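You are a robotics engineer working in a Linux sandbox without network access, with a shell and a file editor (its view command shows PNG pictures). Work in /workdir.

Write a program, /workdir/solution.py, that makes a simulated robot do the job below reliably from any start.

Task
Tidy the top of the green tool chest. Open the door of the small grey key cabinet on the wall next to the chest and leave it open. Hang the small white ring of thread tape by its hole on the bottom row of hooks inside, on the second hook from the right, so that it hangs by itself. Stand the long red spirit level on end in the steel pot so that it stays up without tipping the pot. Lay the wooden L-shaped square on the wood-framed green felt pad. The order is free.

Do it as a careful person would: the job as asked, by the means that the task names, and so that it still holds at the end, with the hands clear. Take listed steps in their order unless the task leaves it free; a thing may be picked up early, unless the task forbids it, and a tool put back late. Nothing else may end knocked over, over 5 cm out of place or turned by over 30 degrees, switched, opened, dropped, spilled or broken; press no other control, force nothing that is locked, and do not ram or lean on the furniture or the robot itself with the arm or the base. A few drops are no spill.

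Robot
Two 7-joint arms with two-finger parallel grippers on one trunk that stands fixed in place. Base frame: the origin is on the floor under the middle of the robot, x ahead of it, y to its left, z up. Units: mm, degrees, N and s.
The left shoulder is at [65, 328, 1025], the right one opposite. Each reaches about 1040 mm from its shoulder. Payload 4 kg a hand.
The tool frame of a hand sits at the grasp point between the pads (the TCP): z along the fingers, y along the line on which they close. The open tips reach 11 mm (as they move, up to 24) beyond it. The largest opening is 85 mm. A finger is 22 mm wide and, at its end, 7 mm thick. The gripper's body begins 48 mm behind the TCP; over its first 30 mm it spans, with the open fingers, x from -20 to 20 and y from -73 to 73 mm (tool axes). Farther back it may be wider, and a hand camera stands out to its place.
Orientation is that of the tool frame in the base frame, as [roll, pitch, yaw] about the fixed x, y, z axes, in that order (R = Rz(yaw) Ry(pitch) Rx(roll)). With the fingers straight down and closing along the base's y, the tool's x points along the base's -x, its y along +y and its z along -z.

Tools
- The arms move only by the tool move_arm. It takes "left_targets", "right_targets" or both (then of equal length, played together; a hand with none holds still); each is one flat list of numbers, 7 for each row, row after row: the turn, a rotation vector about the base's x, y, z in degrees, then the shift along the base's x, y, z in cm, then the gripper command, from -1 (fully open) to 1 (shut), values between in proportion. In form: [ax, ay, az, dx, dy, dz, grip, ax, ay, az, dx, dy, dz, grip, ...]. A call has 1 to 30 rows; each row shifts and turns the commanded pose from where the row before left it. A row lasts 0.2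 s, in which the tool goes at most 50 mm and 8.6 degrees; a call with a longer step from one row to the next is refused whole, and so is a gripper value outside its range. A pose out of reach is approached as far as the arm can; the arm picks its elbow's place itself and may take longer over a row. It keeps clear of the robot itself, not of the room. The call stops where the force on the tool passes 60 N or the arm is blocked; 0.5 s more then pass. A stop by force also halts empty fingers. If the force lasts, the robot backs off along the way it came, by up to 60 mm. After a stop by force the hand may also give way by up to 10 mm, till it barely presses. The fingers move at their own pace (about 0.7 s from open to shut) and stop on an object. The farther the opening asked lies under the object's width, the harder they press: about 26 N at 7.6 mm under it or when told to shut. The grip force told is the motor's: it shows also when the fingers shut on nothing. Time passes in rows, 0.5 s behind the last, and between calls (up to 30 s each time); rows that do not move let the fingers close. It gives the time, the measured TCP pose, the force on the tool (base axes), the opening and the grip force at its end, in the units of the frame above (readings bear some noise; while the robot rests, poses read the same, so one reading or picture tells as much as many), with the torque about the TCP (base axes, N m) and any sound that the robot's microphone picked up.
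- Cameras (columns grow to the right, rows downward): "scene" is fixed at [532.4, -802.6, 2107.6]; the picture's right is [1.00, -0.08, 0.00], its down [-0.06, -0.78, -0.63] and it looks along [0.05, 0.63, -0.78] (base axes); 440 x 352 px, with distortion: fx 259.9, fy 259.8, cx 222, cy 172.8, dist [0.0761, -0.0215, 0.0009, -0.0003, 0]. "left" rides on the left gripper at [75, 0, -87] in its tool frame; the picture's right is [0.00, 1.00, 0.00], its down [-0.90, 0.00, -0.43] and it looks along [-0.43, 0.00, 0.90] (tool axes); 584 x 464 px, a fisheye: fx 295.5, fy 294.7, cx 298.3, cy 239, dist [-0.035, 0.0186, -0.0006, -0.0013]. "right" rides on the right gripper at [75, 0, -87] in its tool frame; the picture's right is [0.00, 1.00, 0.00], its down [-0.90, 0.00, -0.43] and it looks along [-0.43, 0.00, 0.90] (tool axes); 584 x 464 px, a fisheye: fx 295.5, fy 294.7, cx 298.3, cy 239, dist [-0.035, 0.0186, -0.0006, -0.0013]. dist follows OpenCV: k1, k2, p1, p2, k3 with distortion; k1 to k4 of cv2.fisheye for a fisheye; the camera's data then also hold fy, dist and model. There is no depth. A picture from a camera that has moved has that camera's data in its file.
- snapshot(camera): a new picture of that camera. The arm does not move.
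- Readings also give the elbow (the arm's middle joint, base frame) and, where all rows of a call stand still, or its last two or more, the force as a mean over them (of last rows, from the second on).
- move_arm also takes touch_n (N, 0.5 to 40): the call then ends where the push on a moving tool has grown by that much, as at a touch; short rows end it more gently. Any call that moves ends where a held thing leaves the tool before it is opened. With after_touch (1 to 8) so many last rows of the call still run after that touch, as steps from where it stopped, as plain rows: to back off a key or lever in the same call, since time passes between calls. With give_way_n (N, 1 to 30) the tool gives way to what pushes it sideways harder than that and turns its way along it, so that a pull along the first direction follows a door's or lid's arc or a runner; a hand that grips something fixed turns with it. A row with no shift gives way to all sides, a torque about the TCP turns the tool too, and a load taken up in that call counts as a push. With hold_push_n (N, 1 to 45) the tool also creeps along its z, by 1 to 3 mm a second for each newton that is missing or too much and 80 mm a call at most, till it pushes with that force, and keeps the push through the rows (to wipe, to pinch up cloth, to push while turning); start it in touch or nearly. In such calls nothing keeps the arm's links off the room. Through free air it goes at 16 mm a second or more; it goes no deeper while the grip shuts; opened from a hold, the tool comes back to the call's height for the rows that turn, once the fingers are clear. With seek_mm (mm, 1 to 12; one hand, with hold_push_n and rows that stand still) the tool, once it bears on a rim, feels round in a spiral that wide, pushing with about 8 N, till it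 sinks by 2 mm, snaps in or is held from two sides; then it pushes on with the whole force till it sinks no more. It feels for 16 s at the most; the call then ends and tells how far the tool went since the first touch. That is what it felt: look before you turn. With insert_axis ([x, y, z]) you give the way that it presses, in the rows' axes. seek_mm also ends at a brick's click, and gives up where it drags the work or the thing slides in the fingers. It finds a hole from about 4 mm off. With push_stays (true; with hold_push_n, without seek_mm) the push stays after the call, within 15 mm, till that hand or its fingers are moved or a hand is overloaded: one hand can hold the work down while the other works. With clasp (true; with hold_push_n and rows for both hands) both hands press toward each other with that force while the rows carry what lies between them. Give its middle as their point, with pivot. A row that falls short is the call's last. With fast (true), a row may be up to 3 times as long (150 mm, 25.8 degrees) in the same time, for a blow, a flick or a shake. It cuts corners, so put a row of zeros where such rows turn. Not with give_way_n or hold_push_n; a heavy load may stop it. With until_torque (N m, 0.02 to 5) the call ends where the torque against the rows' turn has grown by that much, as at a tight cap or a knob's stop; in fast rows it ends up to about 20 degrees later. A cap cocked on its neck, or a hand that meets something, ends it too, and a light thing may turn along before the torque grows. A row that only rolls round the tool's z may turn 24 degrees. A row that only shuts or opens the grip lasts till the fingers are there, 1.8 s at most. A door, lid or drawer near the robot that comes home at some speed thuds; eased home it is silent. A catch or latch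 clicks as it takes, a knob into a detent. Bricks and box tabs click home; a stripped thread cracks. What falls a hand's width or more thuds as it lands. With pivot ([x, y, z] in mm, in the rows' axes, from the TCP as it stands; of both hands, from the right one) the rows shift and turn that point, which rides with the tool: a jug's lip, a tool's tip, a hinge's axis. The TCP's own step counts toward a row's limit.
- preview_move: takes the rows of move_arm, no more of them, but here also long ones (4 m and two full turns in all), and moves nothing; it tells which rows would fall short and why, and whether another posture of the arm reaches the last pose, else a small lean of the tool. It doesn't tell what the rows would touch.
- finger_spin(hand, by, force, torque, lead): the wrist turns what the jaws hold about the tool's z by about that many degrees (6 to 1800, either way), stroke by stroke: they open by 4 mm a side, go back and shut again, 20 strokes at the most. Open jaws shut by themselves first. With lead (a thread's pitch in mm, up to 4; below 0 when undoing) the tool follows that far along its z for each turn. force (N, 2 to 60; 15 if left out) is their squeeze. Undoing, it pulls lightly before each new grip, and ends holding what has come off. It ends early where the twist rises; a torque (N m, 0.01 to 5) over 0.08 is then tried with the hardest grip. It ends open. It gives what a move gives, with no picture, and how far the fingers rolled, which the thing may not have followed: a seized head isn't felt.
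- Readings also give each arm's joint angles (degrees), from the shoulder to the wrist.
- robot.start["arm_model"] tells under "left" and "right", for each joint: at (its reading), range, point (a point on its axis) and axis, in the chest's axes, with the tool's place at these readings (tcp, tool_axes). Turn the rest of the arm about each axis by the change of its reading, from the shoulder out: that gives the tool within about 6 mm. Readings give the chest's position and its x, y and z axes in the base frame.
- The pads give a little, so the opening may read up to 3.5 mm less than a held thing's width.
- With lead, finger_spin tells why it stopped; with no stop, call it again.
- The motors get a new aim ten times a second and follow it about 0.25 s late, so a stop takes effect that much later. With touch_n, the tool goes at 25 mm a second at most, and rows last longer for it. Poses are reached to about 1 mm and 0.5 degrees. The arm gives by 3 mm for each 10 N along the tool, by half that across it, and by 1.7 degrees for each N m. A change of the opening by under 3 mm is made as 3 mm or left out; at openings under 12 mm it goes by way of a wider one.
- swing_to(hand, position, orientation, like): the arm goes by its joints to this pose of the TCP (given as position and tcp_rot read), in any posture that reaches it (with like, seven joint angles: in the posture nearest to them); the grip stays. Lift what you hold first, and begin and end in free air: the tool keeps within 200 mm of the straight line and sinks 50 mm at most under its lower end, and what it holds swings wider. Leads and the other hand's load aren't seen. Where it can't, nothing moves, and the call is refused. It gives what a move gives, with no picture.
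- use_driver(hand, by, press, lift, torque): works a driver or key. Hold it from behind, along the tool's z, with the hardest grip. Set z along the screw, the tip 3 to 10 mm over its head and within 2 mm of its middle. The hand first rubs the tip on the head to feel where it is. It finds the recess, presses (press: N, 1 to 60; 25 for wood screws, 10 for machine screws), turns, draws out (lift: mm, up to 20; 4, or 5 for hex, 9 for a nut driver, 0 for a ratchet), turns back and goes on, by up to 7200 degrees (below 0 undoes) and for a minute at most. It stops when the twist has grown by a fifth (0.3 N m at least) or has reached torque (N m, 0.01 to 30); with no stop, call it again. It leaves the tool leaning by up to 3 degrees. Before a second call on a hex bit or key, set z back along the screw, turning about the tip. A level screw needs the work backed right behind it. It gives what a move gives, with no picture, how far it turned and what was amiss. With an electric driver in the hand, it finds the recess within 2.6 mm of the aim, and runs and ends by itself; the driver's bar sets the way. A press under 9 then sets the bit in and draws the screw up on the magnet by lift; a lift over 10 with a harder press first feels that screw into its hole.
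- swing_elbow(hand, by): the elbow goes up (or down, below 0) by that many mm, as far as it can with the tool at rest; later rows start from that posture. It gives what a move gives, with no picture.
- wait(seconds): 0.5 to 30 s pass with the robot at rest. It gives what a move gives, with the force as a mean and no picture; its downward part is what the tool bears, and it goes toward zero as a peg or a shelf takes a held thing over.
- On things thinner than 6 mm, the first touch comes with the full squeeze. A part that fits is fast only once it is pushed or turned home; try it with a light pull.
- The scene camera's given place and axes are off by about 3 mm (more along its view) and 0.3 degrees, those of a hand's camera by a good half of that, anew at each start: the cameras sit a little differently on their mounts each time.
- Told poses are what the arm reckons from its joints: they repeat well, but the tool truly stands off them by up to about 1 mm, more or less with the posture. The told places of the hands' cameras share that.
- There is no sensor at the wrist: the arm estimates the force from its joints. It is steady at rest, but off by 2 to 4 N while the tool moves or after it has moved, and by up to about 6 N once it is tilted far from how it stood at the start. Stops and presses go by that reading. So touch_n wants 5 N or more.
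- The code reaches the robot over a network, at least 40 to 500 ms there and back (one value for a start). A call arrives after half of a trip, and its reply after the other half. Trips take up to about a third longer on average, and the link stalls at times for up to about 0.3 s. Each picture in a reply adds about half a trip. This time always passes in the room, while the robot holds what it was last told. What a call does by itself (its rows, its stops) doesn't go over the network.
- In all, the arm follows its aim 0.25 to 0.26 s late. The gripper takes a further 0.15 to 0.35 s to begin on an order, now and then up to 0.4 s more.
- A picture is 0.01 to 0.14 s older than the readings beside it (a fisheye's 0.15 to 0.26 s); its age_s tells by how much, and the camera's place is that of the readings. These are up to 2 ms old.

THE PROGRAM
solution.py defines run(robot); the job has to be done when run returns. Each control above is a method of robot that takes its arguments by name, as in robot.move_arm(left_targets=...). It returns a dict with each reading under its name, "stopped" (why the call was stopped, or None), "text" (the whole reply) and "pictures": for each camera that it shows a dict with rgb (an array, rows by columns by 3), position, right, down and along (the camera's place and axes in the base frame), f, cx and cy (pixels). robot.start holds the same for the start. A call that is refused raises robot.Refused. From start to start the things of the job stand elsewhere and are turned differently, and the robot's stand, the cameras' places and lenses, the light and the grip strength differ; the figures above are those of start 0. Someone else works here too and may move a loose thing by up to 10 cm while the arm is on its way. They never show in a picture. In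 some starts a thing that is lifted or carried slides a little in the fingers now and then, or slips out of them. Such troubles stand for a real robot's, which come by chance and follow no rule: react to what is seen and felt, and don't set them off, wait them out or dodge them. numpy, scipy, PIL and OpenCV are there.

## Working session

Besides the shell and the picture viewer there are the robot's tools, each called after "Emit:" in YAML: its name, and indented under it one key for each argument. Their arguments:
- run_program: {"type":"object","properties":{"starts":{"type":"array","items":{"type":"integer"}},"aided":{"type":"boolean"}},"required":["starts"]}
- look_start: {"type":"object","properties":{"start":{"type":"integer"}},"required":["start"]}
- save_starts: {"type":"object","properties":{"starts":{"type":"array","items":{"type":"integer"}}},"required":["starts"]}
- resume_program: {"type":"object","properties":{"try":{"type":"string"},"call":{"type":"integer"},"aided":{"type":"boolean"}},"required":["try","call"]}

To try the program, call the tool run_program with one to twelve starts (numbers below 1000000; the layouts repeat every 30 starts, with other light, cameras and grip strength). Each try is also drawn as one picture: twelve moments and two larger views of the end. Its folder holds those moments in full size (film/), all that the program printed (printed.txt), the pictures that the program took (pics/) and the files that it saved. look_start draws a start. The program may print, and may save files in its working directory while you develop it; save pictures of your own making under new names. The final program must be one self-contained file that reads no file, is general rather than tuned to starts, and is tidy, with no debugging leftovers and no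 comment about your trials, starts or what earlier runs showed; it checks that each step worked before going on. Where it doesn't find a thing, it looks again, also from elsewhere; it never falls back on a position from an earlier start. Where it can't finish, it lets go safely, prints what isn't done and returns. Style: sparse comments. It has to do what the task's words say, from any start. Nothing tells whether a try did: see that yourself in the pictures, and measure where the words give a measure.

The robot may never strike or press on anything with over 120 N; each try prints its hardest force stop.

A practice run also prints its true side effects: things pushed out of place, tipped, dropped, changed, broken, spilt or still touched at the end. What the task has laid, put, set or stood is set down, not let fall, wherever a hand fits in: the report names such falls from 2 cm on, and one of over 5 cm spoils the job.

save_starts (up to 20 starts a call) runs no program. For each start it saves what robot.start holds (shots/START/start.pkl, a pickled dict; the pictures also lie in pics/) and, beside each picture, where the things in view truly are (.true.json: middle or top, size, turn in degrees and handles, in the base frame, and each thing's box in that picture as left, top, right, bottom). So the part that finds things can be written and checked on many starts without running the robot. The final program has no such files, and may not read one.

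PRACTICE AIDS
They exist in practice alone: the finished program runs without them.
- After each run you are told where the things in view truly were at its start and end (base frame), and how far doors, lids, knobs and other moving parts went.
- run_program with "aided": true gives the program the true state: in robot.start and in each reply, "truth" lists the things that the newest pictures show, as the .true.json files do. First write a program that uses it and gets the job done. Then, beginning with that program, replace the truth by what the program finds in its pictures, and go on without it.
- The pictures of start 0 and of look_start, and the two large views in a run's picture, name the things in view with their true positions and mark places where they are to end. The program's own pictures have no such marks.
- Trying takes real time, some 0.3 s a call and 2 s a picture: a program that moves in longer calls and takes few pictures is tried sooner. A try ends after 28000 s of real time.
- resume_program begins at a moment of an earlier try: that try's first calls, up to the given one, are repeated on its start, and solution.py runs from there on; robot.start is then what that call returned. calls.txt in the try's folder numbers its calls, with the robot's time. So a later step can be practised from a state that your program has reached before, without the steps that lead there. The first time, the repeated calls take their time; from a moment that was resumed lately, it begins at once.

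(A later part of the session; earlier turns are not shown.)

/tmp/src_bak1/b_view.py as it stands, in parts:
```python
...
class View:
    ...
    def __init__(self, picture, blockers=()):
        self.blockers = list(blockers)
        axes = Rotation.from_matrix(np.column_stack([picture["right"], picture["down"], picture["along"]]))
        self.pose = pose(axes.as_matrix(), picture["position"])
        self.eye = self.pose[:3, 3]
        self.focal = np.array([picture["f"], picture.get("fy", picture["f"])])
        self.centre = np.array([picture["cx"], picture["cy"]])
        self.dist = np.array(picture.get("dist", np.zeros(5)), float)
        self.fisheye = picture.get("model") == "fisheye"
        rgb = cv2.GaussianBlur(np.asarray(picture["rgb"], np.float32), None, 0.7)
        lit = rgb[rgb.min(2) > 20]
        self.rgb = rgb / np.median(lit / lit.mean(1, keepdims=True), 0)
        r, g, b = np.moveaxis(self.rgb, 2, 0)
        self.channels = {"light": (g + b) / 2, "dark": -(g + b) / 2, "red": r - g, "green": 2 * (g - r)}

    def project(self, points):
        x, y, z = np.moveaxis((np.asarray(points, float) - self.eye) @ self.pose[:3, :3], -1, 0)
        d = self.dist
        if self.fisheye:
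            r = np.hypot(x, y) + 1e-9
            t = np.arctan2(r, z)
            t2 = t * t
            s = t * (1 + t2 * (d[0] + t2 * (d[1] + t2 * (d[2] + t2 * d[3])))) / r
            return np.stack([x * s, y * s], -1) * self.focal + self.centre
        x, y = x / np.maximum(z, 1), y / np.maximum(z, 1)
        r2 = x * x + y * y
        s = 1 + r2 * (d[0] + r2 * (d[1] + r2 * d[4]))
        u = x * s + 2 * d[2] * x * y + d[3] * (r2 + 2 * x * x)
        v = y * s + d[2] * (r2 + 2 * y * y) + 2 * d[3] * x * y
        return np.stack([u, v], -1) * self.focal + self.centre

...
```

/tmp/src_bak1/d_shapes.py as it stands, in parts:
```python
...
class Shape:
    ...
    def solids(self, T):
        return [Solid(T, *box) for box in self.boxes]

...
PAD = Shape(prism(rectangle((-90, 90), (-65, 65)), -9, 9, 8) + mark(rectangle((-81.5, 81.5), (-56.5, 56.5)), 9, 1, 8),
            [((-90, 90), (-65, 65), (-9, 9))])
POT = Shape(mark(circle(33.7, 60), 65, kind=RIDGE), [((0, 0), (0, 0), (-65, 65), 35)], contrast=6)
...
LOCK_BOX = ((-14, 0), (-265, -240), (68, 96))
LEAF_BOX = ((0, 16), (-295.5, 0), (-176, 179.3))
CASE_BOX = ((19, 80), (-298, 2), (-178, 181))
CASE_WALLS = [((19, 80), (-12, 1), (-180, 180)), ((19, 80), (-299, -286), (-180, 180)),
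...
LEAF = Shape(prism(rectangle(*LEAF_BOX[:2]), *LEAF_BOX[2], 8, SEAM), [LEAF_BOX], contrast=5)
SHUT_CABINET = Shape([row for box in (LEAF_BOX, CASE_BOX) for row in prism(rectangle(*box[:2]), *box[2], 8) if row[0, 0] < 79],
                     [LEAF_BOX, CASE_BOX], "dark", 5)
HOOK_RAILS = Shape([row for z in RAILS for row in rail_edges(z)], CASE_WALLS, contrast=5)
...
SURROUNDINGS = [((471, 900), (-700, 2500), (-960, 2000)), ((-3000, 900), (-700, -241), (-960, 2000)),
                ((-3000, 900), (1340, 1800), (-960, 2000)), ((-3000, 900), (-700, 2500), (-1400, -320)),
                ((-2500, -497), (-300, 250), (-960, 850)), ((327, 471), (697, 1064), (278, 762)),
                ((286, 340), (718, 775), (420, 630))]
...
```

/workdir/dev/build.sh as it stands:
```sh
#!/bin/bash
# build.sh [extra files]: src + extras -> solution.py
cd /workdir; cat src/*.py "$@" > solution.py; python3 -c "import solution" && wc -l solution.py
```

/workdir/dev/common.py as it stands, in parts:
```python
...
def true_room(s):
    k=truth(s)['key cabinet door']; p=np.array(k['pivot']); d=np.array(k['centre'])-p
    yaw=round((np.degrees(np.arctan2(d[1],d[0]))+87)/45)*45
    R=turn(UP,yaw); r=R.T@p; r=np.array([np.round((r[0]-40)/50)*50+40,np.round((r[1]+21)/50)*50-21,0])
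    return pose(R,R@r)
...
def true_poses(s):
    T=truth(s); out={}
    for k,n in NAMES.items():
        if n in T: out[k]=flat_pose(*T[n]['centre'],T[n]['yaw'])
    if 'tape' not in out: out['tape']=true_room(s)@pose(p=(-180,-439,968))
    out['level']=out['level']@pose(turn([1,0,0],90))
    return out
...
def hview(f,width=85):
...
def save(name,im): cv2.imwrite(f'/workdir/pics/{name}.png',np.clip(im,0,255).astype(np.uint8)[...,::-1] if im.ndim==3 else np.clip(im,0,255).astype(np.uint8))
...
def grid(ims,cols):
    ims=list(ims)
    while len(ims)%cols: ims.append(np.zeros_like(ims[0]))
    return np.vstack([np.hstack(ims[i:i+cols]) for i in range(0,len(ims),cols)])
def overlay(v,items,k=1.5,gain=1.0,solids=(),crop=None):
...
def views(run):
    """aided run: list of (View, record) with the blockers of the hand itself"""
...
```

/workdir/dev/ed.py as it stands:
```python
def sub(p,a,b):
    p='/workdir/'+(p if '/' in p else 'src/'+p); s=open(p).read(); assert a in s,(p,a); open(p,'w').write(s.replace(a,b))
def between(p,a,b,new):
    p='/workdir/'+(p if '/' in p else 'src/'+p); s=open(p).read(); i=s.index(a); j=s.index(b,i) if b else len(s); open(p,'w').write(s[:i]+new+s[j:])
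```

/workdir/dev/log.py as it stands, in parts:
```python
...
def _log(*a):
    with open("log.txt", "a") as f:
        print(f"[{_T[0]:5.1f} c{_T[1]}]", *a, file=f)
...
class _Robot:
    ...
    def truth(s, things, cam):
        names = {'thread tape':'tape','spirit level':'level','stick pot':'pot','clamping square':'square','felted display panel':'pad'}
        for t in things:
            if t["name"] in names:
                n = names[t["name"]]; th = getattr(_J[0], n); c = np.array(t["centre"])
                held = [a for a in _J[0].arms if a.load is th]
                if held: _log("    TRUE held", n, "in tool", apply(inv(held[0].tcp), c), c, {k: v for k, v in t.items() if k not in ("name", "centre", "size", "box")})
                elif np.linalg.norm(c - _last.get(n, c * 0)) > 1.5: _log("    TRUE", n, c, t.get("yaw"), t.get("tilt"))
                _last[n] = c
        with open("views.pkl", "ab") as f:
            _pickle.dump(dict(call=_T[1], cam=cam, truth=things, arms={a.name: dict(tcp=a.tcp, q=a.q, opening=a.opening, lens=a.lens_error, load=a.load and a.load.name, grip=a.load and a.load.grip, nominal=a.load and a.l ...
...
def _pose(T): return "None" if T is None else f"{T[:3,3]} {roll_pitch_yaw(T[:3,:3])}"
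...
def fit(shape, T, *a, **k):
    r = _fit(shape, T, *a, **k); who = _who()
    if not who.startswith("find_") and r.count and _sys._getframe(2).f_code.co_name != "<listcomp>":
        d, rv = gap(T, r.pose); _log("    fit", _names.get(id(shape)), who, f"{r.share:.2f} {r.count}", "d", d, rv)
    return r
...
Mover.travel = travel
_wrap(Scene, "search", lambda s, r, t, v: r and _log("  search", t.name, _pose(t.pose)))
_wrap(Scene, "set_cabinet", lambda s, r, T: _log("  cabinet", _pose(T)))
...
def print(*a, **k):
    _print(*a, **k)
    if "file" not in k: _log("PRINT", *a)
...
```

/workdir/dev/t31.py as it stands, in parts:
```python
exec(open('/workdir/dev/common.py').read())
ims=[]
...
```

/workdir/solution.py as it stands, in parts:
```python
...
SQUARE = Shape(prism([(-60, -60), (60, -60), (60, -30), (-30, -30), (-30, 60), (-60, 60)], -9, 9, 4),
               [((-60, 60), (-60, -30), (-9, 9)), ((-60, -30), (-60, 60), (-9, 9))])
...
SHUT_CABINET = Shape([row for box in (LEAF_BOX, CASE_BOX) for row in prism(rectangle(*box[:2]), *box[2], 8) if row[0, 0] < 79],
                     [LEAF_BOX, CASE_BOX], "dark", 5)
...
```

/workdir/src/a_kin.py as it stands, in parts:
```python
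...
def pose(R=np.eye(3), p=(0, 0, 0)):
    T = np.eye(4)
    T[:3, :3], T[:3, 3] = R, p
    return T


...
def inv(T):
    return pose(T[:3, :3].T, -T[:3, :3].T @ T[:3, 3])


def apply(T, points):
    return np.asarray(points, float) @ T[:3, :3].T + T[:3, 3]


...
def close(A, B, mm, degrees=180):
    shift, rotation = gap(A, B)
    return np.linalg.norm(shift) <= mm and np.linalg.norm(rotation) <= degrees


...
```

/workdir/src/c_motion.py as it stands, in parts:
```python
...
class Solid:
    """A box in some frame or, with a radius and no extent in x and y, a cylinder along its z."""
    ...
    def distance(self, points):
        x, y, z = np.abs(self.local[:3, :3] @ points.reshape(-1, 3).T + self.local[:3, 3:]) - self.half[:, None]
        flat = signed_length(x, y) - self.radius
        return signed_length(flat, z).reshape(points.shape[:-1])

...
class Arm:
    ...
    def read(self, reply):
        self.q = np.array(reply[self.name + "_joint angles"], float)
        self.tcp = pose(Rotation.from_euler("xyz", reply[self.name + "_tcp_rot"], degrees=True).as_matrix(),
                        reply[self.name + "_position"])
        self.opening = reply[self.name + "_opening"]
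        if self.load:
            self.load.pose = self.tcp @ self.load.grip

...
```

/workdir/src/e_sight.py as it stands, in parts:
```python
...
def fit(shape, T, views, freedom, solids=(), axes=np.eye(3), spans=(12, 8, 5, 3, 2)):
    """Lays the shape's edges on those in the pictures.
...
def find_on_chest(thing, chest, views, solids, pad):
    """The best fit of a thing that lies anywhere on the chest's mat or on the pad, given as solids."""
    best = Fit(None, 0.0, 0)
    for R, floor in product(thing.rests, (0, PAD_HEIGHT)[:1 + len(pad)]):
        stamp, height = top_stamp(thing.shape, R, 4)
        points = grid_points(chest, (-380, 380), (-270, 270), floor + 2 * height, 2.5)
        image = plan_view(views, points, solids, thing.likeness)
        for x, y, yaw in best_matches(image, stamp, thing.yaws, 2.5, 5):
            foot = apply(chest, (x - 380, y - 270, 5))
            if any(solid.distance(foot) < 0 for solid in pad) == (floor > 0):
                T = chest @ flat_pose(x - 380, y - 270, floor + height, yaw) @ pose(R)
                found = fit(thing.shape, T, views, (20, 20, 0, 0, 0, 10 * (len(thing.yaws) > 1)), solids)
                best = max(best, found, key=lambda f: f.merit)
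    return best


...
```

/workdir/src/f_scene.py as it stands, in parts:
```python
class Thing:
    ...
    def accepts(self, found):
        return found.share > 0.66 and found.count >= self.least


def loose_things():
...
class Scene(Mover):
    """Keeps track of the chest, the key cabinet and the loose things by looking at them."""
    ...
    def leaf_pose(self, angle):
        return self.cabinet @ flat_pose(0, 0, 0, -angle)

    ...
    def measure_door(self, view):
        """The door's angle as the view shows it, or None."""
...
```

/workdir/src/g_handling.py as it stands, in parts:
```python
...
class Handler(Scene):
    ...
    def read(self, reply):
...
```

View /workdir/pics/m.png

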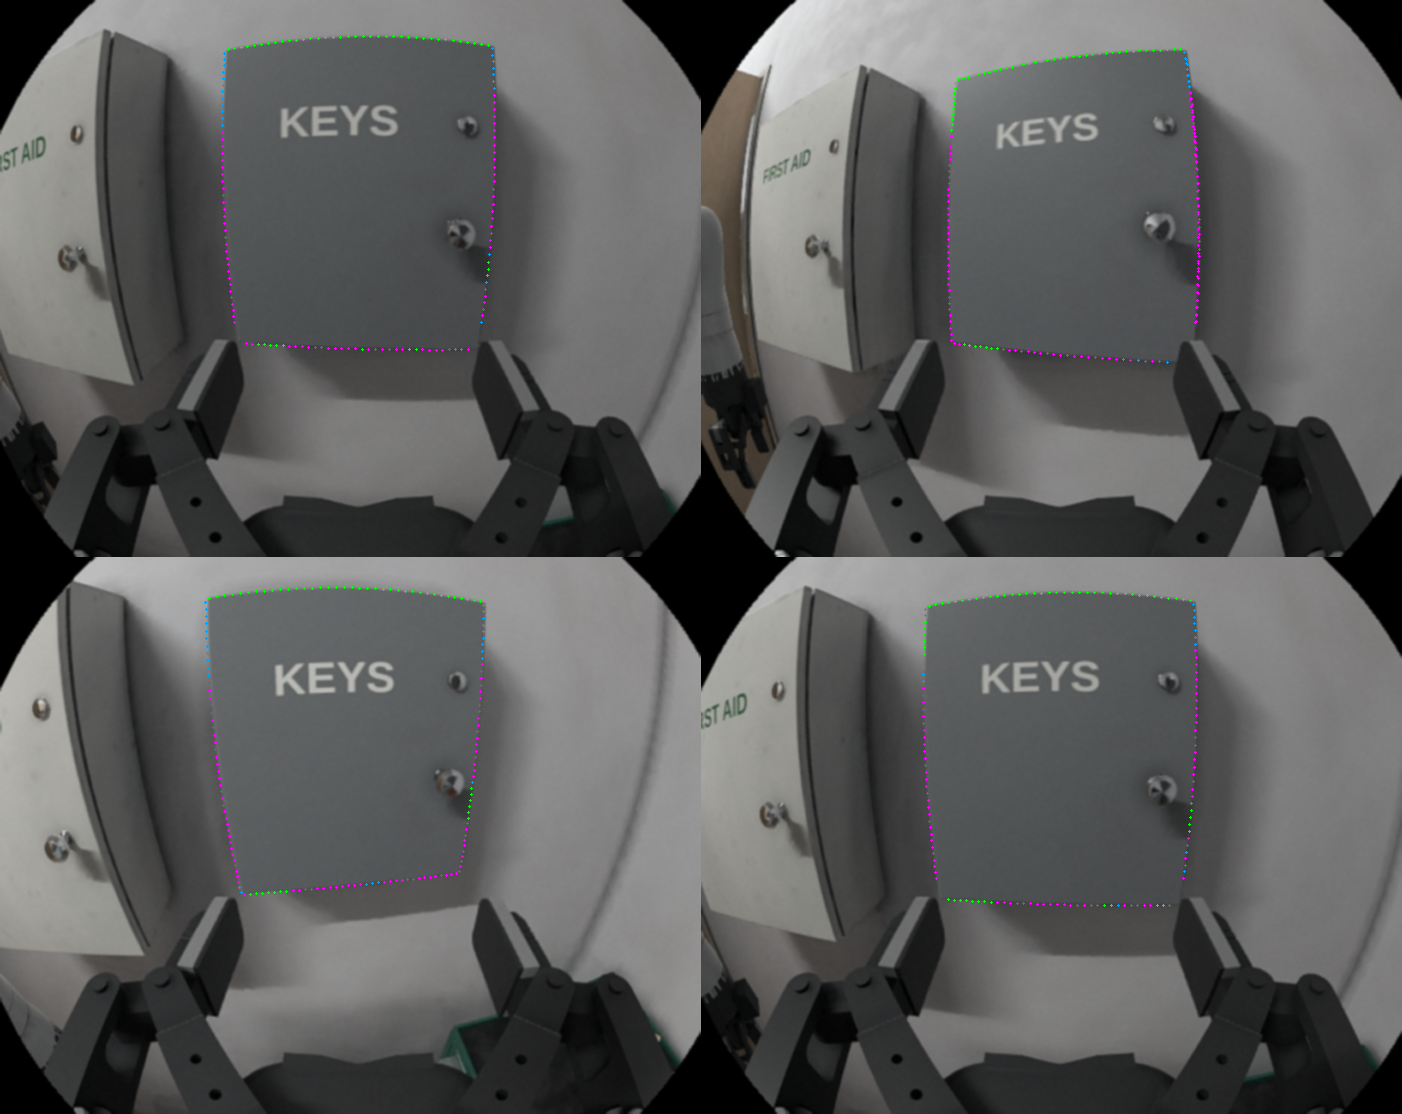

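```bash
cd /workdir && export OMP_NUM_THREADS=1 OPENBLAS_NUM_THREADS=1 && cat > dev/t32.py <<'E'
exec(open('/workdir/dev/common.py').read())
L=[]
for d in sorted(glob.glob('/workdir/runs/*_start*')):
    n=int(d.split('start')[-1]); C=true_room(n)@pose(p=(0,0,1480))
    for f in sorted(glob.glob(d+'/pics/*.json'))[3:]:
        if 'scene' in f or 'true' in f: continue
        p=json.load(open(f)); e=apply(inv(C),p['position'])
        if -480<e[0]<-280 and -330<e[1]<0 and abs(e[2])<150 and np.dot(p['along'],C[:3,0])>.8:
            L.append((f[:-5],C)); break
for f,C in L:
    v=hview(f,85); r,g,b=np.moveaxis(v.rgb,2,0); out=[]
    sm=lambda x:cv2.GaussianBlur(x,None,.8)
    for ch,c in ((-(g+b)/2,5),(sm(g+b-2*r)*2,4),(sm(g+b-2*r)*2-g/2,5),(sm(g+b-2*r)*3-g/2,5)):
        v.channels['dark']=ch; SHUT_CABINET.contrast=c
        q=fit(SHUT_CABINET,C,[v],(12,20,20,0,0,.4),axes=C[:3,:3],spans=(25,15,8,5,3,2))
        out.append(f'{q.share:.2f} {apply(inv(C),q.pose[:3,3])}')
    print(f[14:-6].replace('/pics',''),' | '.join(out))
E
python3 dev/t32.py
```

```text
005_start0/018 0.58 [-3.1 -1.2 -1.5] | 0.83 [-1.9  0.7  1.6] | 0.86 [-2.6 -1.4 -1. ] | 0.91 [-1.9 -0.9 -0.7]
011_start0/040 0.34 [14.7 -2.   0.3] | 0.43 [3.9 2.  4.8] | 0.46 [14.7 -2.   0.4] | 0.47 [14.7 -1.9  0.4]
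012_start0/114 0.80 [28.3 -7.7 11. ] | 0.73 [17.1 -0.1 -2.3] | 0.91 [27.9 -7.7 10.4] | 0.85 [27.7 -7.5 10.2]
013_start1/021 0.77 [-0.2 -1.1 -0.1] | 0.45 [0.8 0.7 4.6] | 0.83 [-0.3 -1.  -0.1] | 0.95 [-0.3 -1.  -0.2]
013_start14/018 0.77 [-1.  -0.5 -0.1] | 0.74 [0.1 1.  1.4] | 0.84 [-1.1 -0.6 -0.1] | 0.93 [-0.9 -0.3 -0. ]
013_start19/02 0.77 [-0.1 -0.6 -0.9] | 0.71 [0.1 0.3 0.5] | 0.92 [-0.7 -1.  -1.2] | 0.93 [-0.4 -0.9 -1. ]
013_start27/022 0.77 [-1.2 -1.5 -0.5] | 0.69 [-1.1  0.4  4. ] | 0.84 [-1.  -1.4 -0.4] | 0.92 [-0.5 -1.2 -0.1]
013_start4/021 0.76 [-1.7  0.1 -0.6] | 0.74 [-0.3  2.   3.8] | 0.86 [-2.   0.  -0.6] | 0.93 [-1.7  0.2 -0.3]
013_start7/01 0.76 [-0.4 -2.7 -0.8] | 0.61 [ 1.2 -1.3  0.7] | 0.80 [-0.3 -2.7 -0.7] | 0.88 [-0.4 -2.7 -0.7]
014_start27/013 0.54 [-2.  -1.8 -1.2] | 0.70 [-1.3 -0.1  2. ] | 0.82 [-1.1 -1.8 -0.5] | 0.94 [-0.8 -1.1 -0.1]
015_start12/022 0.50 [-1.8 -2.   0.1] | 0.94 [-1.  -1.4  1. ] | 0.84 [-1.9 -2.3  0.1] | 0.95 [-1.3 -2.5  0.4]
015_start27/013 0.57 [-1.8 -1.9 -0.9] | 0.76 [-1.4 -0.2  2.5] | 0.83 [-0.8 -1.8 -0.2] | 0.93 [-0.5 -1.2  0.3]
015_start4/015 0.54 [-2.  -0.4 -1.2] | 0.73 [-1.3  1.6  1.9] | 0.86 [-1.5 -0.4 -0.9] | 0.89 [-0.9 -0.1 -0.5]
```

```bash
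cd /workdir && export OMP_NUM_THREADS=1 OPENBLAS_NUM_THREADS=1 && python3 - <<'E'
exec(open('/workdir/dev/ed.py').read())
between('b_view.py','        self.channels = {','    def project','''        self.channels = {"light": (g + b) / 2, "red": r - g, "green": 2 * (g - r), "warm": r - b + (g + b) / 4,
                         "slate": 3 * cv2.GaussianBlur(g + b - 2 * r, None, 0.8) - g / 2}

''')
sub('d_shapes.py','[LEAF_BOX, CASE_BOX], "dark", 5)','[LEAF_BOX, CASE_BOX], "slate", 5)')
sub('d_shapes.py','(-295.5, 0)','(-296.5, -1)'); sub('d_shapes.py','CASE_BOX = ((19, 80), (-298, 2)','CASE_BOX = ((19, 80), (-299, 1)')
E
cat > dev/t33.py <<'E'
exec(open('/workdir/dev/common.py').read())
ims=[]
for run,calls in (('015_start12',(6,9,12)),('015_start27',(4,)),('015_start4',(5,))):
    n=int(run.split('start')[1]); chest=true_room(n)@pose(p=(-391,-559,960)); P=true_poses(n); th=loose_things()
    for v,r in views(run):
        if r['call'] in calls:
            out=[]
            for t in th:
                so=[s for u in th if u is not t for s in u.shape.solids(P[u.name])]
                f=find_on_chest(t,chest,[v],so,PAD.solids(P['pad']) if t.name in('square','tape') else [])
                g=fit(t.shape,P[t.name],[v],(10,10,0,0,0,2),so)
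                out.append(f"{t.name} {f.share:.2f}/{f.count} {np.linalg.norm(f.pose[:3,3]-P[t.name][:3,3]) if f.count else -1:.0f} ({g.share:.2f}/{g.count})")
            print(run[-2:],r['call'],' '.join(out))
            ims.append(overlay(v,[(t.shape,P[t.name]) for t in th],k=1))
        d=[t for t in r['truth'] if t['name']=='key cabinet door']
        C=true_room(n)@pose(p=(0,0,1480)); e=apply(inv(C),v.eye)
        if d and abs(e[0]+370)<70 and abs(e[2])<100:
            out=[]
            for ch in ('light','slate'):
                LEAF.channel=ch; j=Scene.__new__(Scene); j.cabinet=C; j.solids={'room':[Solid(chest,*b) for b in SURROUNDINGS]}
                a=j.measure_door(v); q=fit(LEAF,j.leaf_pose(a or 0),[v],(1,1,1,0,0,5),spans=(4,3)); out.append(f'{a if a is None else round(a,1)} {q.share:.2f}/{q.count}')
            print('   door',r['call'],out,{k:x for k,x in d[0].items() if k not in('name','centre','size','box','pivot','handles','foot_top_z')})
save('m',grid(ims[:3],3))
E
python3 dev/t33.py | cut -c1-200
```

```text
12 6 level 0.95/201 1 (0.95/201) pot 0.88/43 0 (0.88/44) pad 1.00/148 2 (1.00/148) square 0.80/90 1 (0.81/92) tape 0.99/66 2 (0.99/66)
12 9 level 0.95/168 2 (0.95/168) pot 0.25/15 234 (0.00/0) pad 1.00/148 1 (1.00/148) square 0.91/70 418 (1.00/10) tape 1.00/60 1 (1.00/60)
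12 12 level 0.95/204 2 (0.95/204) pot 1.00/60 1 (1.00/60) pad 0.90/133 2 (0.90/133) square 1.00/126 2 (1.00/126) tape 0.96/68 2 (0.96/68)
   door 17 ['-0.6 0.93/143', '0.3 0.96/147'] {'moves': 'turns', 'axis': [0.0, 0.0, -1.0], 'now': 0.0, 'shut_open': [0.0, 105.0]}
   door 21 ['-0.5 0.94/144', '0.3 0.79/121'] {'moves': 'turns', 'axis': [0.0, 0.0, -1.0], 'now': 0.0, 'shut_open': [0.0, 105.0]}
   door 25 ['-0.6 0.88/142', '0.2 1.00/162'] {'moves': 'turns', 'axis': [0.0, 0.0, -1.0], 'now': 0.0, 'shut_open': [0.0, 105.0]}
   door 28 ['-0.7 0.94/145', '0.3 0.96/147'] {'moves': 'turns', 'axis': [0.0, 0.0, -1.0], 'now': 0.0, 'shut_open': [0.0, 105.0]}
   door 49 ['97.8 1.00/57', '97.8 0.98/56'] {'moves': 'turns', 'axis': [0.0, 0.0, -1.0], 'now': 97.7, 'shut_open': [0.0, 105.0]}
27 4 level 0.96/206 1 (0.96/206) pot 0.98/59 1 (0.98/59) pad 0.94/133 1 (0.94/133) square 0.88/101 1 (0.88/101) tape 1.00/62 1 (1.00/62)
   door 4 ['None 0.00/0', 'None 0.00/0'] {'moves': 'turns', 'axis': [0.0, 0.0, -1.0], 'now': 0.0, 'shut_open': [0.0, 105.0]}
   door 9 ['-0.7 0.97/148', '-0.1 0.97/148'] {'moves': 'turns', 'axis': [0.0, 0.0, -1.0], 'now': 0.0, 'shut_open': [0.0, 105.0]}
   door 26 ['100.1 1.00/56', 'None 0.43/62'] {'moves': 'turns', 'axis': [0.0, 0.0, -1.0], 'now': 98.6, 'shut_open': [0.0, 105.0]}
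t4 5 level 0.95/201 1 (0.95/201) pot 0.98/59 2 (0.98/59) pad 0.89/127 2 (0.89/127) square 1.00/106 1 (1.00/106) tape 1.00/49 2 (1.00/49)
   door 11 ['-0.8 0.98/150', '-0.2 0.90/138'] {'moves': 'turns', 'axis': [0.0, 0.0, -1.0], 'now': 0.0, 'shut_open': [0.0, 105.0]}
   door 27 ['90.6 0.93/50', '90.6 0.80/43'] {'moves': 'turns', 'axis': [0.0, 0.0, -1.0], 'now': 88.2, 'shut_open': [0.0, 105.0]}
```

View /workdir/pics/m.png

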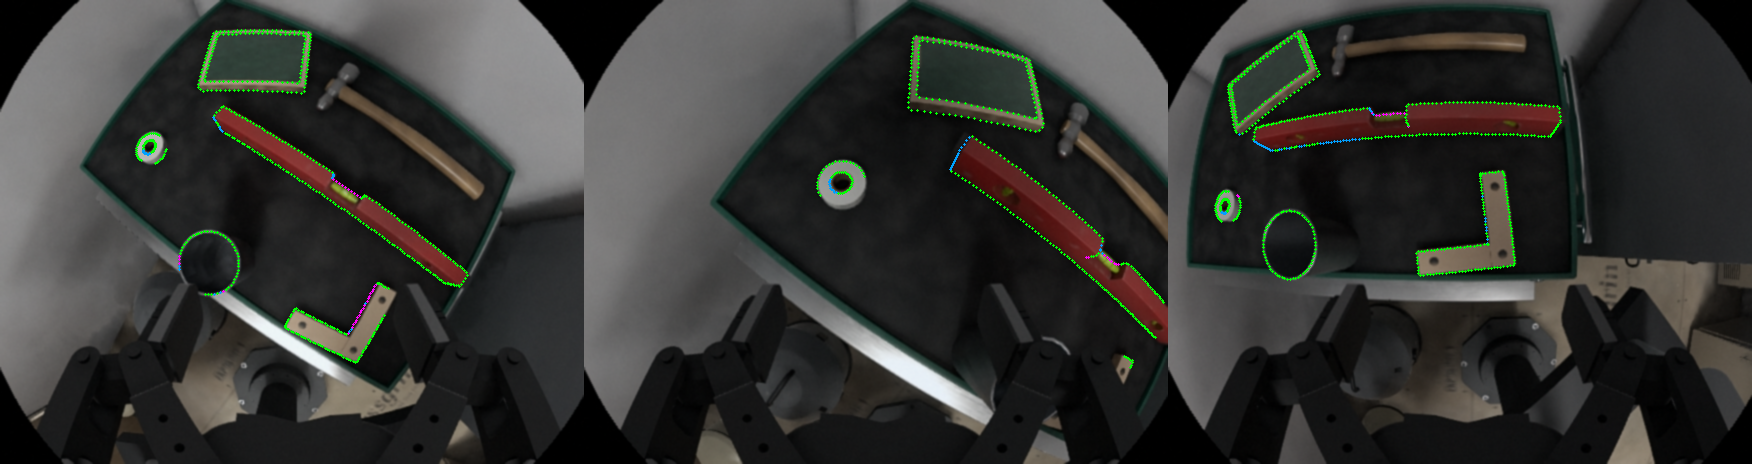

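```bash
cd /workdir && export OMP_NUM_THREADS=1 OPENBLAS_NUM_THREADS=1 && python3 - <<'E'
exec(open('/workdir/dev/ed.py').read())
sub('e_sight.py','''                best = max(best, found, key=lambda f: f.merit)
    return best
''','''                edges = apply(found.pose, thing.shape.edges[:, 0])
                if found.merit > best.merit and all(solid.distance(edges).min() > -5 for solid in solids):
                    best = found
    return best
''')
E
python3 dev/t33.py | grep -v door | cut -c1-200; cat /tmp/m1.txt | cut -c1-260
```

```text
12 6 level 0.95/201 1 (0.95/201) pot 0.88/43 0 (0.88/44) pad 1.00/148 2 (1.00/148) square 0.80/90 1 (0.81/92) tape 0.99/66 2 (0.99/66)
12 9 level 0.95/168 2 (0.95/168) pot 0.25/15 234 (0.00/0) pad 1.00/148 1 (1.00/148) square 0.91/70 418 (1.00/10) tape 1.00/60 1 (1.00/60)
12 12 level 0.95/204 2 (0.95/204) pot 1.00/60 1 (1.00/60) pad 0.90/133 2 (0.90/133) square 1.00/126 2 (1.00/126) tape 0.96/68 2 (0.96/68)
27 4 level 0.96/206 1 (0.96/206) pot 0.98/59 1 (0.98/59) pad 0.94/133 1 (0.94/133) square 0.88/101 1 (0.88/101) tape 1.00/62 1 (1.00/62)
t4 5 level 0.95/201 1 (0.95/201) pot 0.98/59 2 (0.98/59) pad 0.89/127 2 (0.89/127) square 1.00/106 1 (1.00/106) tape 1.00/49 2 (1.00/49)
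21 The job is done.
     Pl look:r30 look:r14 Pr pull:l60 look:l15 POT80 Pl seiz:r42 tape[t42 l0] Pr seiz:l19 carr:l30 POT65 Pl seiz:r36 square[t45 l0] seiz:r36 carr:r45 hy60 level[t14 l0] seiz:r13 carr:r14 watc:l28 | calls 97 sim 193 cpu 38
0 The job is done.
     look:r30 look:r12 pull:r56 look:r16 POT38 seiz:r37 tape[t35 l0] seiz:r21 carr:r30 square[t45 l0] seiz:r23 carr:r77 hy60 level[t14 l0] seiz:r10 carr:r21 watc:l38 | calls 88 sim 182 cpu 40
1 The job is done.
     Pl look:r30 look:r12 Pr pull:l40 look:l15 POT38 Pl seiz:r42 tape[t42 l0] Pr seiz:l19 carr:l38 square[t55 l0] Pl seiz:r53 carr:r26 hy60 level[t14 l0] seiz:r26 carr:r22 watc:l36 | calls 101 sim 212 cpu 36
```

```bash
cd /workdir && export OMP_NUM_THREADS=1 OPENBLAS_NUM_THREADS=1 && cat > dev/t34.py <<'E'
exec(open('/workdir/dev/common.py').read())
n=12; chest=true_room(n)@pose(p=(-391,-559,960)); P=true_poses(n); th=loose_things(); t=th[3]
v=[v for v,r in views('015_start12') if r['call']==9][0]
so=[s for u in th if u is not t for s in u.shape.solids(P[u.name])]
f=find_on_chest(t,chest,[v],so,PAD.solids(P['pad'])); print(apply(inv(chest),f.pose[:3,3]),f[1:])
save('m',overlay(v,[(SQUARE,f.pose)],k=2.5,solids=so,crop=(f.pose[:3,3],600,450)))
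E
python3 dev/t34.py
```

```text
[ 137.  -108.4   26.8] (0.9090909090909091, 70)
```

View /workdir/pics/m.png

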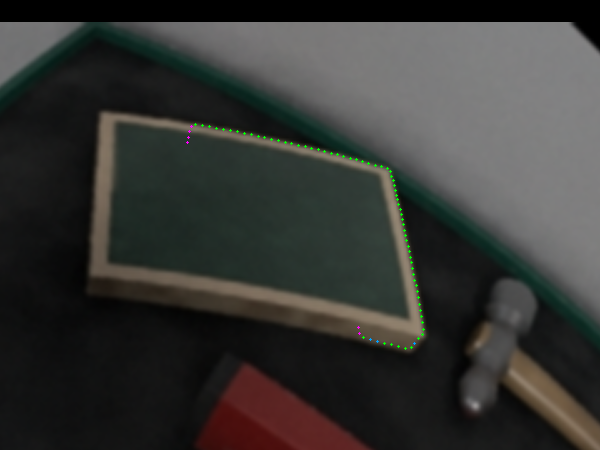

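```bash
cd /workdir && export OMP_NUM_THREADS=1 OPENBLAS_NUM_THREADS=1 && python3 - <<'E'
exec(open('/workdir/dev/ed.py').read())
sub('d_shapes.py','[((-90, 90), (-65, 65), (-9, 9))])','[((-90, 90), (-65, 65), (-9, 7))])')
sub('f_scene.py','return found.share > 0.66 and','return found.share > 0.7 and')
sub('dev/log.py','''if not who.startswith("find_") and r.count and _sys._getframe(2).f_code.co_name != "<listcomp>":''','''if not who.startswith("find_") and r.count and _sys._getframe(2).f_code.co_name != "<listcomp>" and not (who.startswith("sighting") and r.share > .8 and close(T, r.pose, 3, 2)):''')
sub('dev/log.py','''lambda s, r, t, v: r and _log("  search", t.name, _pose(t.pose)))''','''lambda s, r, t, v: _log("  search", t.name, r and _pose(t.pose)))''')
sub('dev/log.py','''"load.name", ''' if 0 else '''_log("    TRUE held", n, "in tool", apply(inv(held[0].tcp), c), c, {k: v for k, v in t.items() if k not in ("name", "centre", "size", "box")})''','''_log("    TRUE held", n, "in tool", apply(inv(held[0].tcp), c), c, t["yaw"], t["tilt"])''')
E
python3 dev/t34.py; dev/build.sh dev/log.py; cat /tmp/m1.txt | tail -n +7 | cut -c1-260
```

```text
[ 137.  -108.4   26.8] (0.5555555555555556, 70)
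1778 solution.py
5 The job is done.
     look:r30 look:r12 pull:r56 look:r16 POT38 seiz:r47 tape[t35 l0] seiz:r12 carr:r35 square[t45 l0] seiz:r27 carr:r39 hy59 level[t14 l0] seiz:r13 carr:r19 watc:l36 | calls 89 sim 180 cpu 42
```

Emit:
run_program:
  starts: [3,8,2,19]
  aided: true

```text
start 3: the program ran to its end; ended at 794 s after 385 calls; force stops 0; side effects: stick pot tipped; stick pot was pushed out of place; picture: runs/017_start3/film.png
truly, at the start (base frame, mm): key cabinet door middle [791.0, 196.0, 1480.0], turned to 0.0 degrees (shut 0.0, open 105.0); spirit level middle [718.0, -428.0, 986.0], turned 45.0 degrees; stick pot middle [770.0, -185.0, 1025.0], turned -130.0 degrees; clamping square middle [685.0, -279.0, 969.0], turned -56.0 degrees; felted display panel middle [1013.0, -263.0, 969.0], turned -37.0 degrees; first aid cabinet door middle [416.0, 486.0, 1480.0], turned to 0.0 degrees (shut 0.0, open 105.0); top tool cabinet drawer middle [729.0, -305.0, 872.0], slid to 0.0 (shut 0.0, open 375.0)
truly, at the end (base frame, mm): key cabinet door middle [563.0, 202.0, 1480.0], turned to 99.1 degrees (shut 0.0, open 105.0); thread tape middle [860.0, 190.0, 1373.0], turned 120.0 degrees; bottom fourth key hook top [862.0, 193.0, 1378.0], turned -45.0 degrees; spirit level middle [656.0, -404.0, 986.0], turned 75.0 degrees; stick pot middle [920.0, -98.0, 998.0], turned -83.0 degrees; clamping square middle [1029.0, -234.0, 987.0], turned 7.0 degrees; felted display panel middle [1013.0, -263.0, 969.0], turned -37.0 degrees; top tool cabinet drawer middle [729.0, -305.0, 872.0], slid to 0.0 (shut 0.0, open 375.0); second tool cabinet drawer middle [729.0, -305.0, 779.0], slid to 0.0 (shut 0.0, open 375.0);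 hammer middle [799.0, -559.0, 976.0], turned 45.0 degrees
truly, parts that move: key cabinet door turns from 0 (shut) to 105 (open) degrees: 0 at the start, 0 to 99.1 on the way, 99.1 at the end; first aid cabinet door turns from 0 (shut) to 105 (open) degrees: 0 at the start, 0 to 0 on the way, 0 at the end; top tool cabinet drawer slides from 0 (shut) to 375 (open) mm: 0 at the start, 0 to 0 on the way, 0 at the end; top left locker door turns from 0 (shut) to 105 (open) degrees: 0 at the start, 0 to 0 on the way, 0 at the end; second tool cabinet drawer slides from 0 (shut) to 375 (open) mm: 0 at the start, 0 to 0 on the way, 0 at the end; third tool cabinet drawer slides from 0 (shut) to 375 (open) mm: 0 at the start, 0 to 0 on the way, 0 at the end; fourth tool cabinet drawer slides from 0 (shut) to 375 (open) mm: 0 at the start, 0 to 0 on the way, 0 at the end
lay_square: the square has to be taken another way
lay_square: the square has to be taken another way
stand_level: the level met the pot's rim
stand_level: the pot does not show where it was
stand_level: the level met the pot's rim
stand_level: the pot does not show where it was
stand_level: the level met the pot's rim
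stand_level: the pot does not show where it was
stand_level: the right arm did not get where it was sent (stopped in row 5 (right hand): the force on the tool changed by as much as was asked; the commanded pose now lies on the row's line, as far along as the tool got)
stand_level: the pot does not show where it was
return_pot: the pot was not found
return_pot: the pot was not found
return_pot: the pot was not found
Not done: stand the level in the pot

start 8: the program ran to its end; ended at 1048 s after 541 calls; force stops 0; side effects: stick pot tipped; stick pot was pushed out of place; picture: runs/017_start8/film.png
truly, at the start (base frame, mm): key cabinet door middle [791.0, 267.0, 1480.0], turned to 0.0 degrees (shut 0.0, open 105.0); thread tape middle [863.0, -71.0, 968.0], turned 45.0 degrees; spirit level middle [718.0, -357.0, 986.0], turned 45.0 degrees; stick pot middle [760.0, -93.0, 1025.0], turned -60.0 degrees; clamping square middle [612.0, -285.0, 969.0], turned 34.0 degrees; felted display panel middle [969.0, -148.0, 969.0], turned 45.0 degrees; top left locker door middle [196.0, -621.0, 1357.0], turned to 0.0 degrees (shut 0.0, open 105.0); first aid cabinet door middle [416.0, 557.0, 1480.0], turned to 0.0 degrees (shut 0.0, open 105.0)
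truly, at the end (base frame, mm): key cabinet door middle [563.0, 272.0, 1480.0], turned to 98.6 degrees (shut 0.0, open 105.0); spirit level middle [741.0, -361.0, 986.0], turned 15.0 degrees; stick pot middle [848.0, -235.0, 993.0], turned -134.0 degrees; clamping square middle [953.0, -131.0, 987.0], turned 105.0 degrees; felted display panel middle [969.0, -148.0, 969.0], turned 45.0 degrees; top tool cabinet drawer middle [729.0, -234.0, 872.0], slid to 0.0 (shut 0.0, open 375.0); second tool cabinet drawer middle [729.0, -234.0, 779.0], slid to 0.0 (shut 0.0, open 375.0); hammer middle [799.0, -488.0, 976.0], turned 45.0 degrees
truly, parts that move: key cabinet door turns from 0 (shut) to 105 (open) degrees: 0 at the start, 0 to 98.6 on the way, 98.6 at the end; top left locker door turns from 0 (shut) to 105 (open) degrees: 0 at the start, 0 to 0 on the way, 0 at the end; first aid cabinet door turns from 0 (shut) to 105 (open) degrees: 0 at the start, 0 to 0 on the way, 0 at the end; top tool cabinet drawer slides from 0 (shut) to 375 (open) mm: 0 at the start, 0 to 0 on the way, 0 at the end; second tool cabinet drawer slides from 0 (shut) to 375 (open) mm: 0 at the start, 0 to 0 on the way, 0 at the end; third tool cabinet drawer slides from 0 (shut) to 375 (open) mm: 0 at the start, 0 to 0 on the way, 0 at the end; drum vacuum switch turns from -7 (shut) to 7 (open) degrees: -7 at the start, -7 to -7 on the way, -7 at the end; fourth tool cabinet drawer slides from 0 (shut) to 375 (open) mm: 0 at the start, 0 to 0 on the way, 0 at the end
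stand_level: the right arm did not get where it was sent (stopped in row 5 (right hand): the force on the tool changed by as much as was asked; the commanded pose now lies on the row's line, as far along as the tool got)
stand_level: the right arm did not get where it was sent (stopped in row 5 (right hand): the force on the tool changed by as much as was asked; the commanded pose now lies on the row's line, as far along as the tool got)
stand_level: the pot does not show where it was
stand_level: the pot was not found
free_hands: the right arm did not get where it was sent (short)
free_hands: the right arm did not get where it was sent (short)
free_hands: the right arm did not get where it was sent (short)
return_pot: the pot was not found
return_pot: the pot was not found
return_pot: the pot was not found
return_pot: the pot was not found
return_pot: the pot was not found
return_pot: the pot was not found
return_pot: the pot was not found
return_pot: the pot was not found
return_pot: the pot was not found
return_pot: the pot was not found
return_pot: the pot was not found
return_pot: the pot was not found
stand_level: the pot was not found
stand_level: the pot was not found
stand_level: the pot was not found
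stand_level: the pot was not found
return_pot: the pot was not found
return_pot: the pot was not found
return_pot: the pot was not found
Not done: stand the level in the pot

start 2: the program ran to its end; ended at 542 s after 275 calls; force stops 0; side effects: stick pot tipped; stick pot was pushed out of place; picture: runs/017_start2/film.png
truly, at the start (base frame, mm): key cabinet door middle [791.0, 337.0, 1480.0], turned to 0.0 degrees (shut 0.0, open 105.0); thread tape middle [863.0, 0.0, 968.0], turned 45.0 degrees; spirit level middle [718.0, -286.0, 986.0], turned 45.0 degrees; stick pot middle [788.0, -79.0, 1025.0], turned -64.0 degrees; clamping square middle [668.0, -177.0, 969.0], turned 159.0 degrees; felted display panel middle [1001.0, -137.0, 969.0], turned -134.0 degrees; top left locker door middle [196.0, -550.0, 1357.0], turned to 0.0 degrees (shut 0.0, open 105.0)
truly, at the end (base frame, mm): key cabinet door middle [564.0, 342.0, 1480.0], turned to 98.4 degrees (shut 0.0, open 105.0); thread tape middle [860.0, 332.0, 1372.0], turned 136.0 degrees; bottom fourth key hook top [862.0, 335.0, 1378.0], turned -45.0 degrees; spirit level middle [657.0, -255.0, 986.0], turned 75.0 degrees; stick pot middle [834.0, -218.0, 993.0], turned 42.0 degrees; clamping square middle [979.0, -161.0, 987.0], turned -157.0 degrees; felted display panel middle [1001.0, -137.0, 969.0], turned -135.0 degrees; top tool cabinet drawer middle [729.0, -163.0, 872.0], slid to 0.0 (shut 0.0, open 375.0); hammer middle [799.0, -418.0, 976.0], turned 45.0 degrees
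truly, parts that move: key cabinet door turns from 0 (shut) to 105 (open) degrees: 0 at the start, 0 to 98.4 on the way, 98.4 at the end; top left locker door turns from 0 (shut) to 105 (open) degrees: 0 at the start, 0 to 0 on the way, 0 at the end; top tool cabinet drawer slides from 0 (shut) to 375 (open) mm: 0 at the start, 0 to 0 on the way, 0 at the end; second tool cabinet drawer slides from 0 (shut) to 375 (open) mm: 0 at the start, 0 to 0 on the way, 0 at the end; first aid cabinet door turns from 0 (shut) to 105 (open) degrees: 0 at the start, 0 to 0 on the way, 0 at the end
lay_square: the right arm has no room for its next move
lay_square: the right arm has no room for its next move
stand_level: the right arm did not get where it was sent (stopped in row 5 (right hand): the force on the tool changed by as much as was asked; the commanded pose now lies on the row's line, as far along as the tool got)
stand_level: the pot does not show where it was
stand_level: the pot was not found
stand_level: the pot was not found
free_hands: the right arm did not get where it was sent (short)
stand_level: the pot was not found
stand_level: the pot was not found
stand_level: the pot was not found
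stand_level: the pot was not found
Not done: stand the level in the pot

start 19: the program ran to its end; ended at 475 s after 228 calls; force stops 0; side effects: spirit level is still touched; key cabinet door1 is still touched; picture: runs/017_start19/film.png
truly, at the start (base frame, mm): key cabinet door middle [421.0, 798.0, 1480.0], turned to 0.0 degrees (shut 0.0, open 105.0); thread tape middle [710.0, 610.0, 968.0], turned 90.0 degrees; spirit level middle [810.0, 305.0, 986.0], turned 90.0 degrees; stick pot middle [685.0, 397.0, 1025.0], turned -116.0 degrees; clamping square middle [693.0, 239.0, 969.0], turned 89.0 degrees; felted display panel middle [943.0, 618.0, 969.0], turned -77.0 degrees; top left locker door middle [628.0, -251.0, 1357.0], turned to 0.0 degrees (shut 0.0, open 105.0); top left locker thumb turn middle [619.0, -348.0, 1440.0], turned to 90.0 degrees (shut 0.0, open 90.0); top middle locker door middle [628.0, -551.0, 1357.0], turned to 0.0 degrees (shut 0.0, open 105.0); top tool cabinet drawer middle [731.0, 400.0, 872.0], slid to 0.0 (shut 0.0, open 375.0)
truly, at the end (base frame, mm): key cabinet door middle [240.0, 643.0, 1480.0], turned to 105.0 degrees (shut 0.0, open 105.0); thread tape middle [470.0, 842.0, 1373.0], turned 169.0 degrees; bottom fourth key hook top [472.0, 846.0, 1378.0], turned 0.0 degrees; spirit level middle [738.0, 259.0, 1266.0], turned -174.0 degrees; stick pot middle [685.0, 397.0, 1025.0], turned -116.0 degrees; clamping square middle [690.0, 241.0, 969.0], turned 89.0 degrees; felted display panel middle [943.0, 618.0, 969.0], turned -77.0 degrees; hammer middle [960.0, 270.0, 976.0], turned 90.0 degrees; top tool cabinet drawer middle [731.0, 400.0, 872.0], slid to 0.0 (shut 0.0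, open 375.0)
truly, parts that move: key cabinet door turns from 0 (shut) to 105 (open) degrees: 0 at the start, 0 to 105 on the way, 105 at the end; top left locker door turns from 0 (shut) to 105 (open) degrees: 0 at the start, 0 to 0 on the way, 0 at the end; top left locker thumb turn turns from 0 (shut) to 90 (open) degrees: 90 at the start, 90 to 90 on the way, 90 at the end; top middle locker door turns from 0 (shut) to 105 (open) degrees: 0 at the start, 0 to 0 on the way, 0 at the end; top tool cabinet drawer slides from 0 (shut) to 375 (open) mm: 0 at the start, 0 to 0 on the way, 0 at the end; first aid cabinet door turns from 0 (shut) to 105 (open) degrees: 0 at the start, 0 to 0 on the way, 0 at the end; second tool cabinet drawer slides from 0 (shut) to 375 (open) mm: 0 at the start, 0 to 0 on the way, 0 at the end; third tool cabinet drawer slides from 0 (shut) to 375 (open) mm: 0 at the start, 0 to 0 on the way, 0 at the end
lay_square: the pad does not show where it was
lay_square: the pad does not show where it was
lay_square: the pad does not show where it was
lay_square: the pad does not show where it was
stand_level: the left arm was stopped on its way (stopped (left hand): the arm was blocked; the commanded pose is now the measured one)
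stand_level: the left arm was stopped on its way (stopped (left hand): the arm was blocked (forearm on something outside); the commanded pose is now the measured one)
stand_level: the left arm was stopped on its way (stopped (left hand): the arm was blocked (forearm on something outside); the commanded pose is now the measured one)
stand_level: the left arm was stopped on its way (stopped (left hand): the arm was blocked (forearm on something outside); the commanded pose is now the measured one)
free_hands: there is no room to put the level down
free_hands: there is no room to put the level down
free_hands: there is no room to put the level down
free_hands: there is no room to put the level down
free_hands: there is no room to put the level down
free_hands: there is no room to put the level down
free_hands: there is no room to put the level down
free_hands: there is no room to put the level down
free_hands: there is no room to put the level down
lay_square: the square has to be taken another way
lay_square: the square has to be taken another way
lay_square: the square has to be taken another way
lay_square: the square has to be taken another way
free_hands: there is no room to put the level down
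free_hands: there is no room to put the level down
free_hands: there is no room to put the level down
stand_level: the left arm was stopped on its way (stopped (left hand): the arm was blocked (forearm on something outside); the commanded pose is now the measured one)
stand_level: the left arm was stopped on its way (stopped (left hand): the arm was blocked; the commanded pose is now the measured one)
stand_level: the left arm was stopped on its way (stopped (left hand): the arm was blocked; the commanded pose is now the measured one)
stand_level: the left arm was stopped on its way (stopped (left hand): the arm was blocked (forearm on something outside); the commanded pose is now the measured one)
free_hands: there is no room to put the level down
free_hands: there is no room to put the level down
free_hands: there is no room to put the level down
Not done: lay the square on the pad; stand the level in the pot
```

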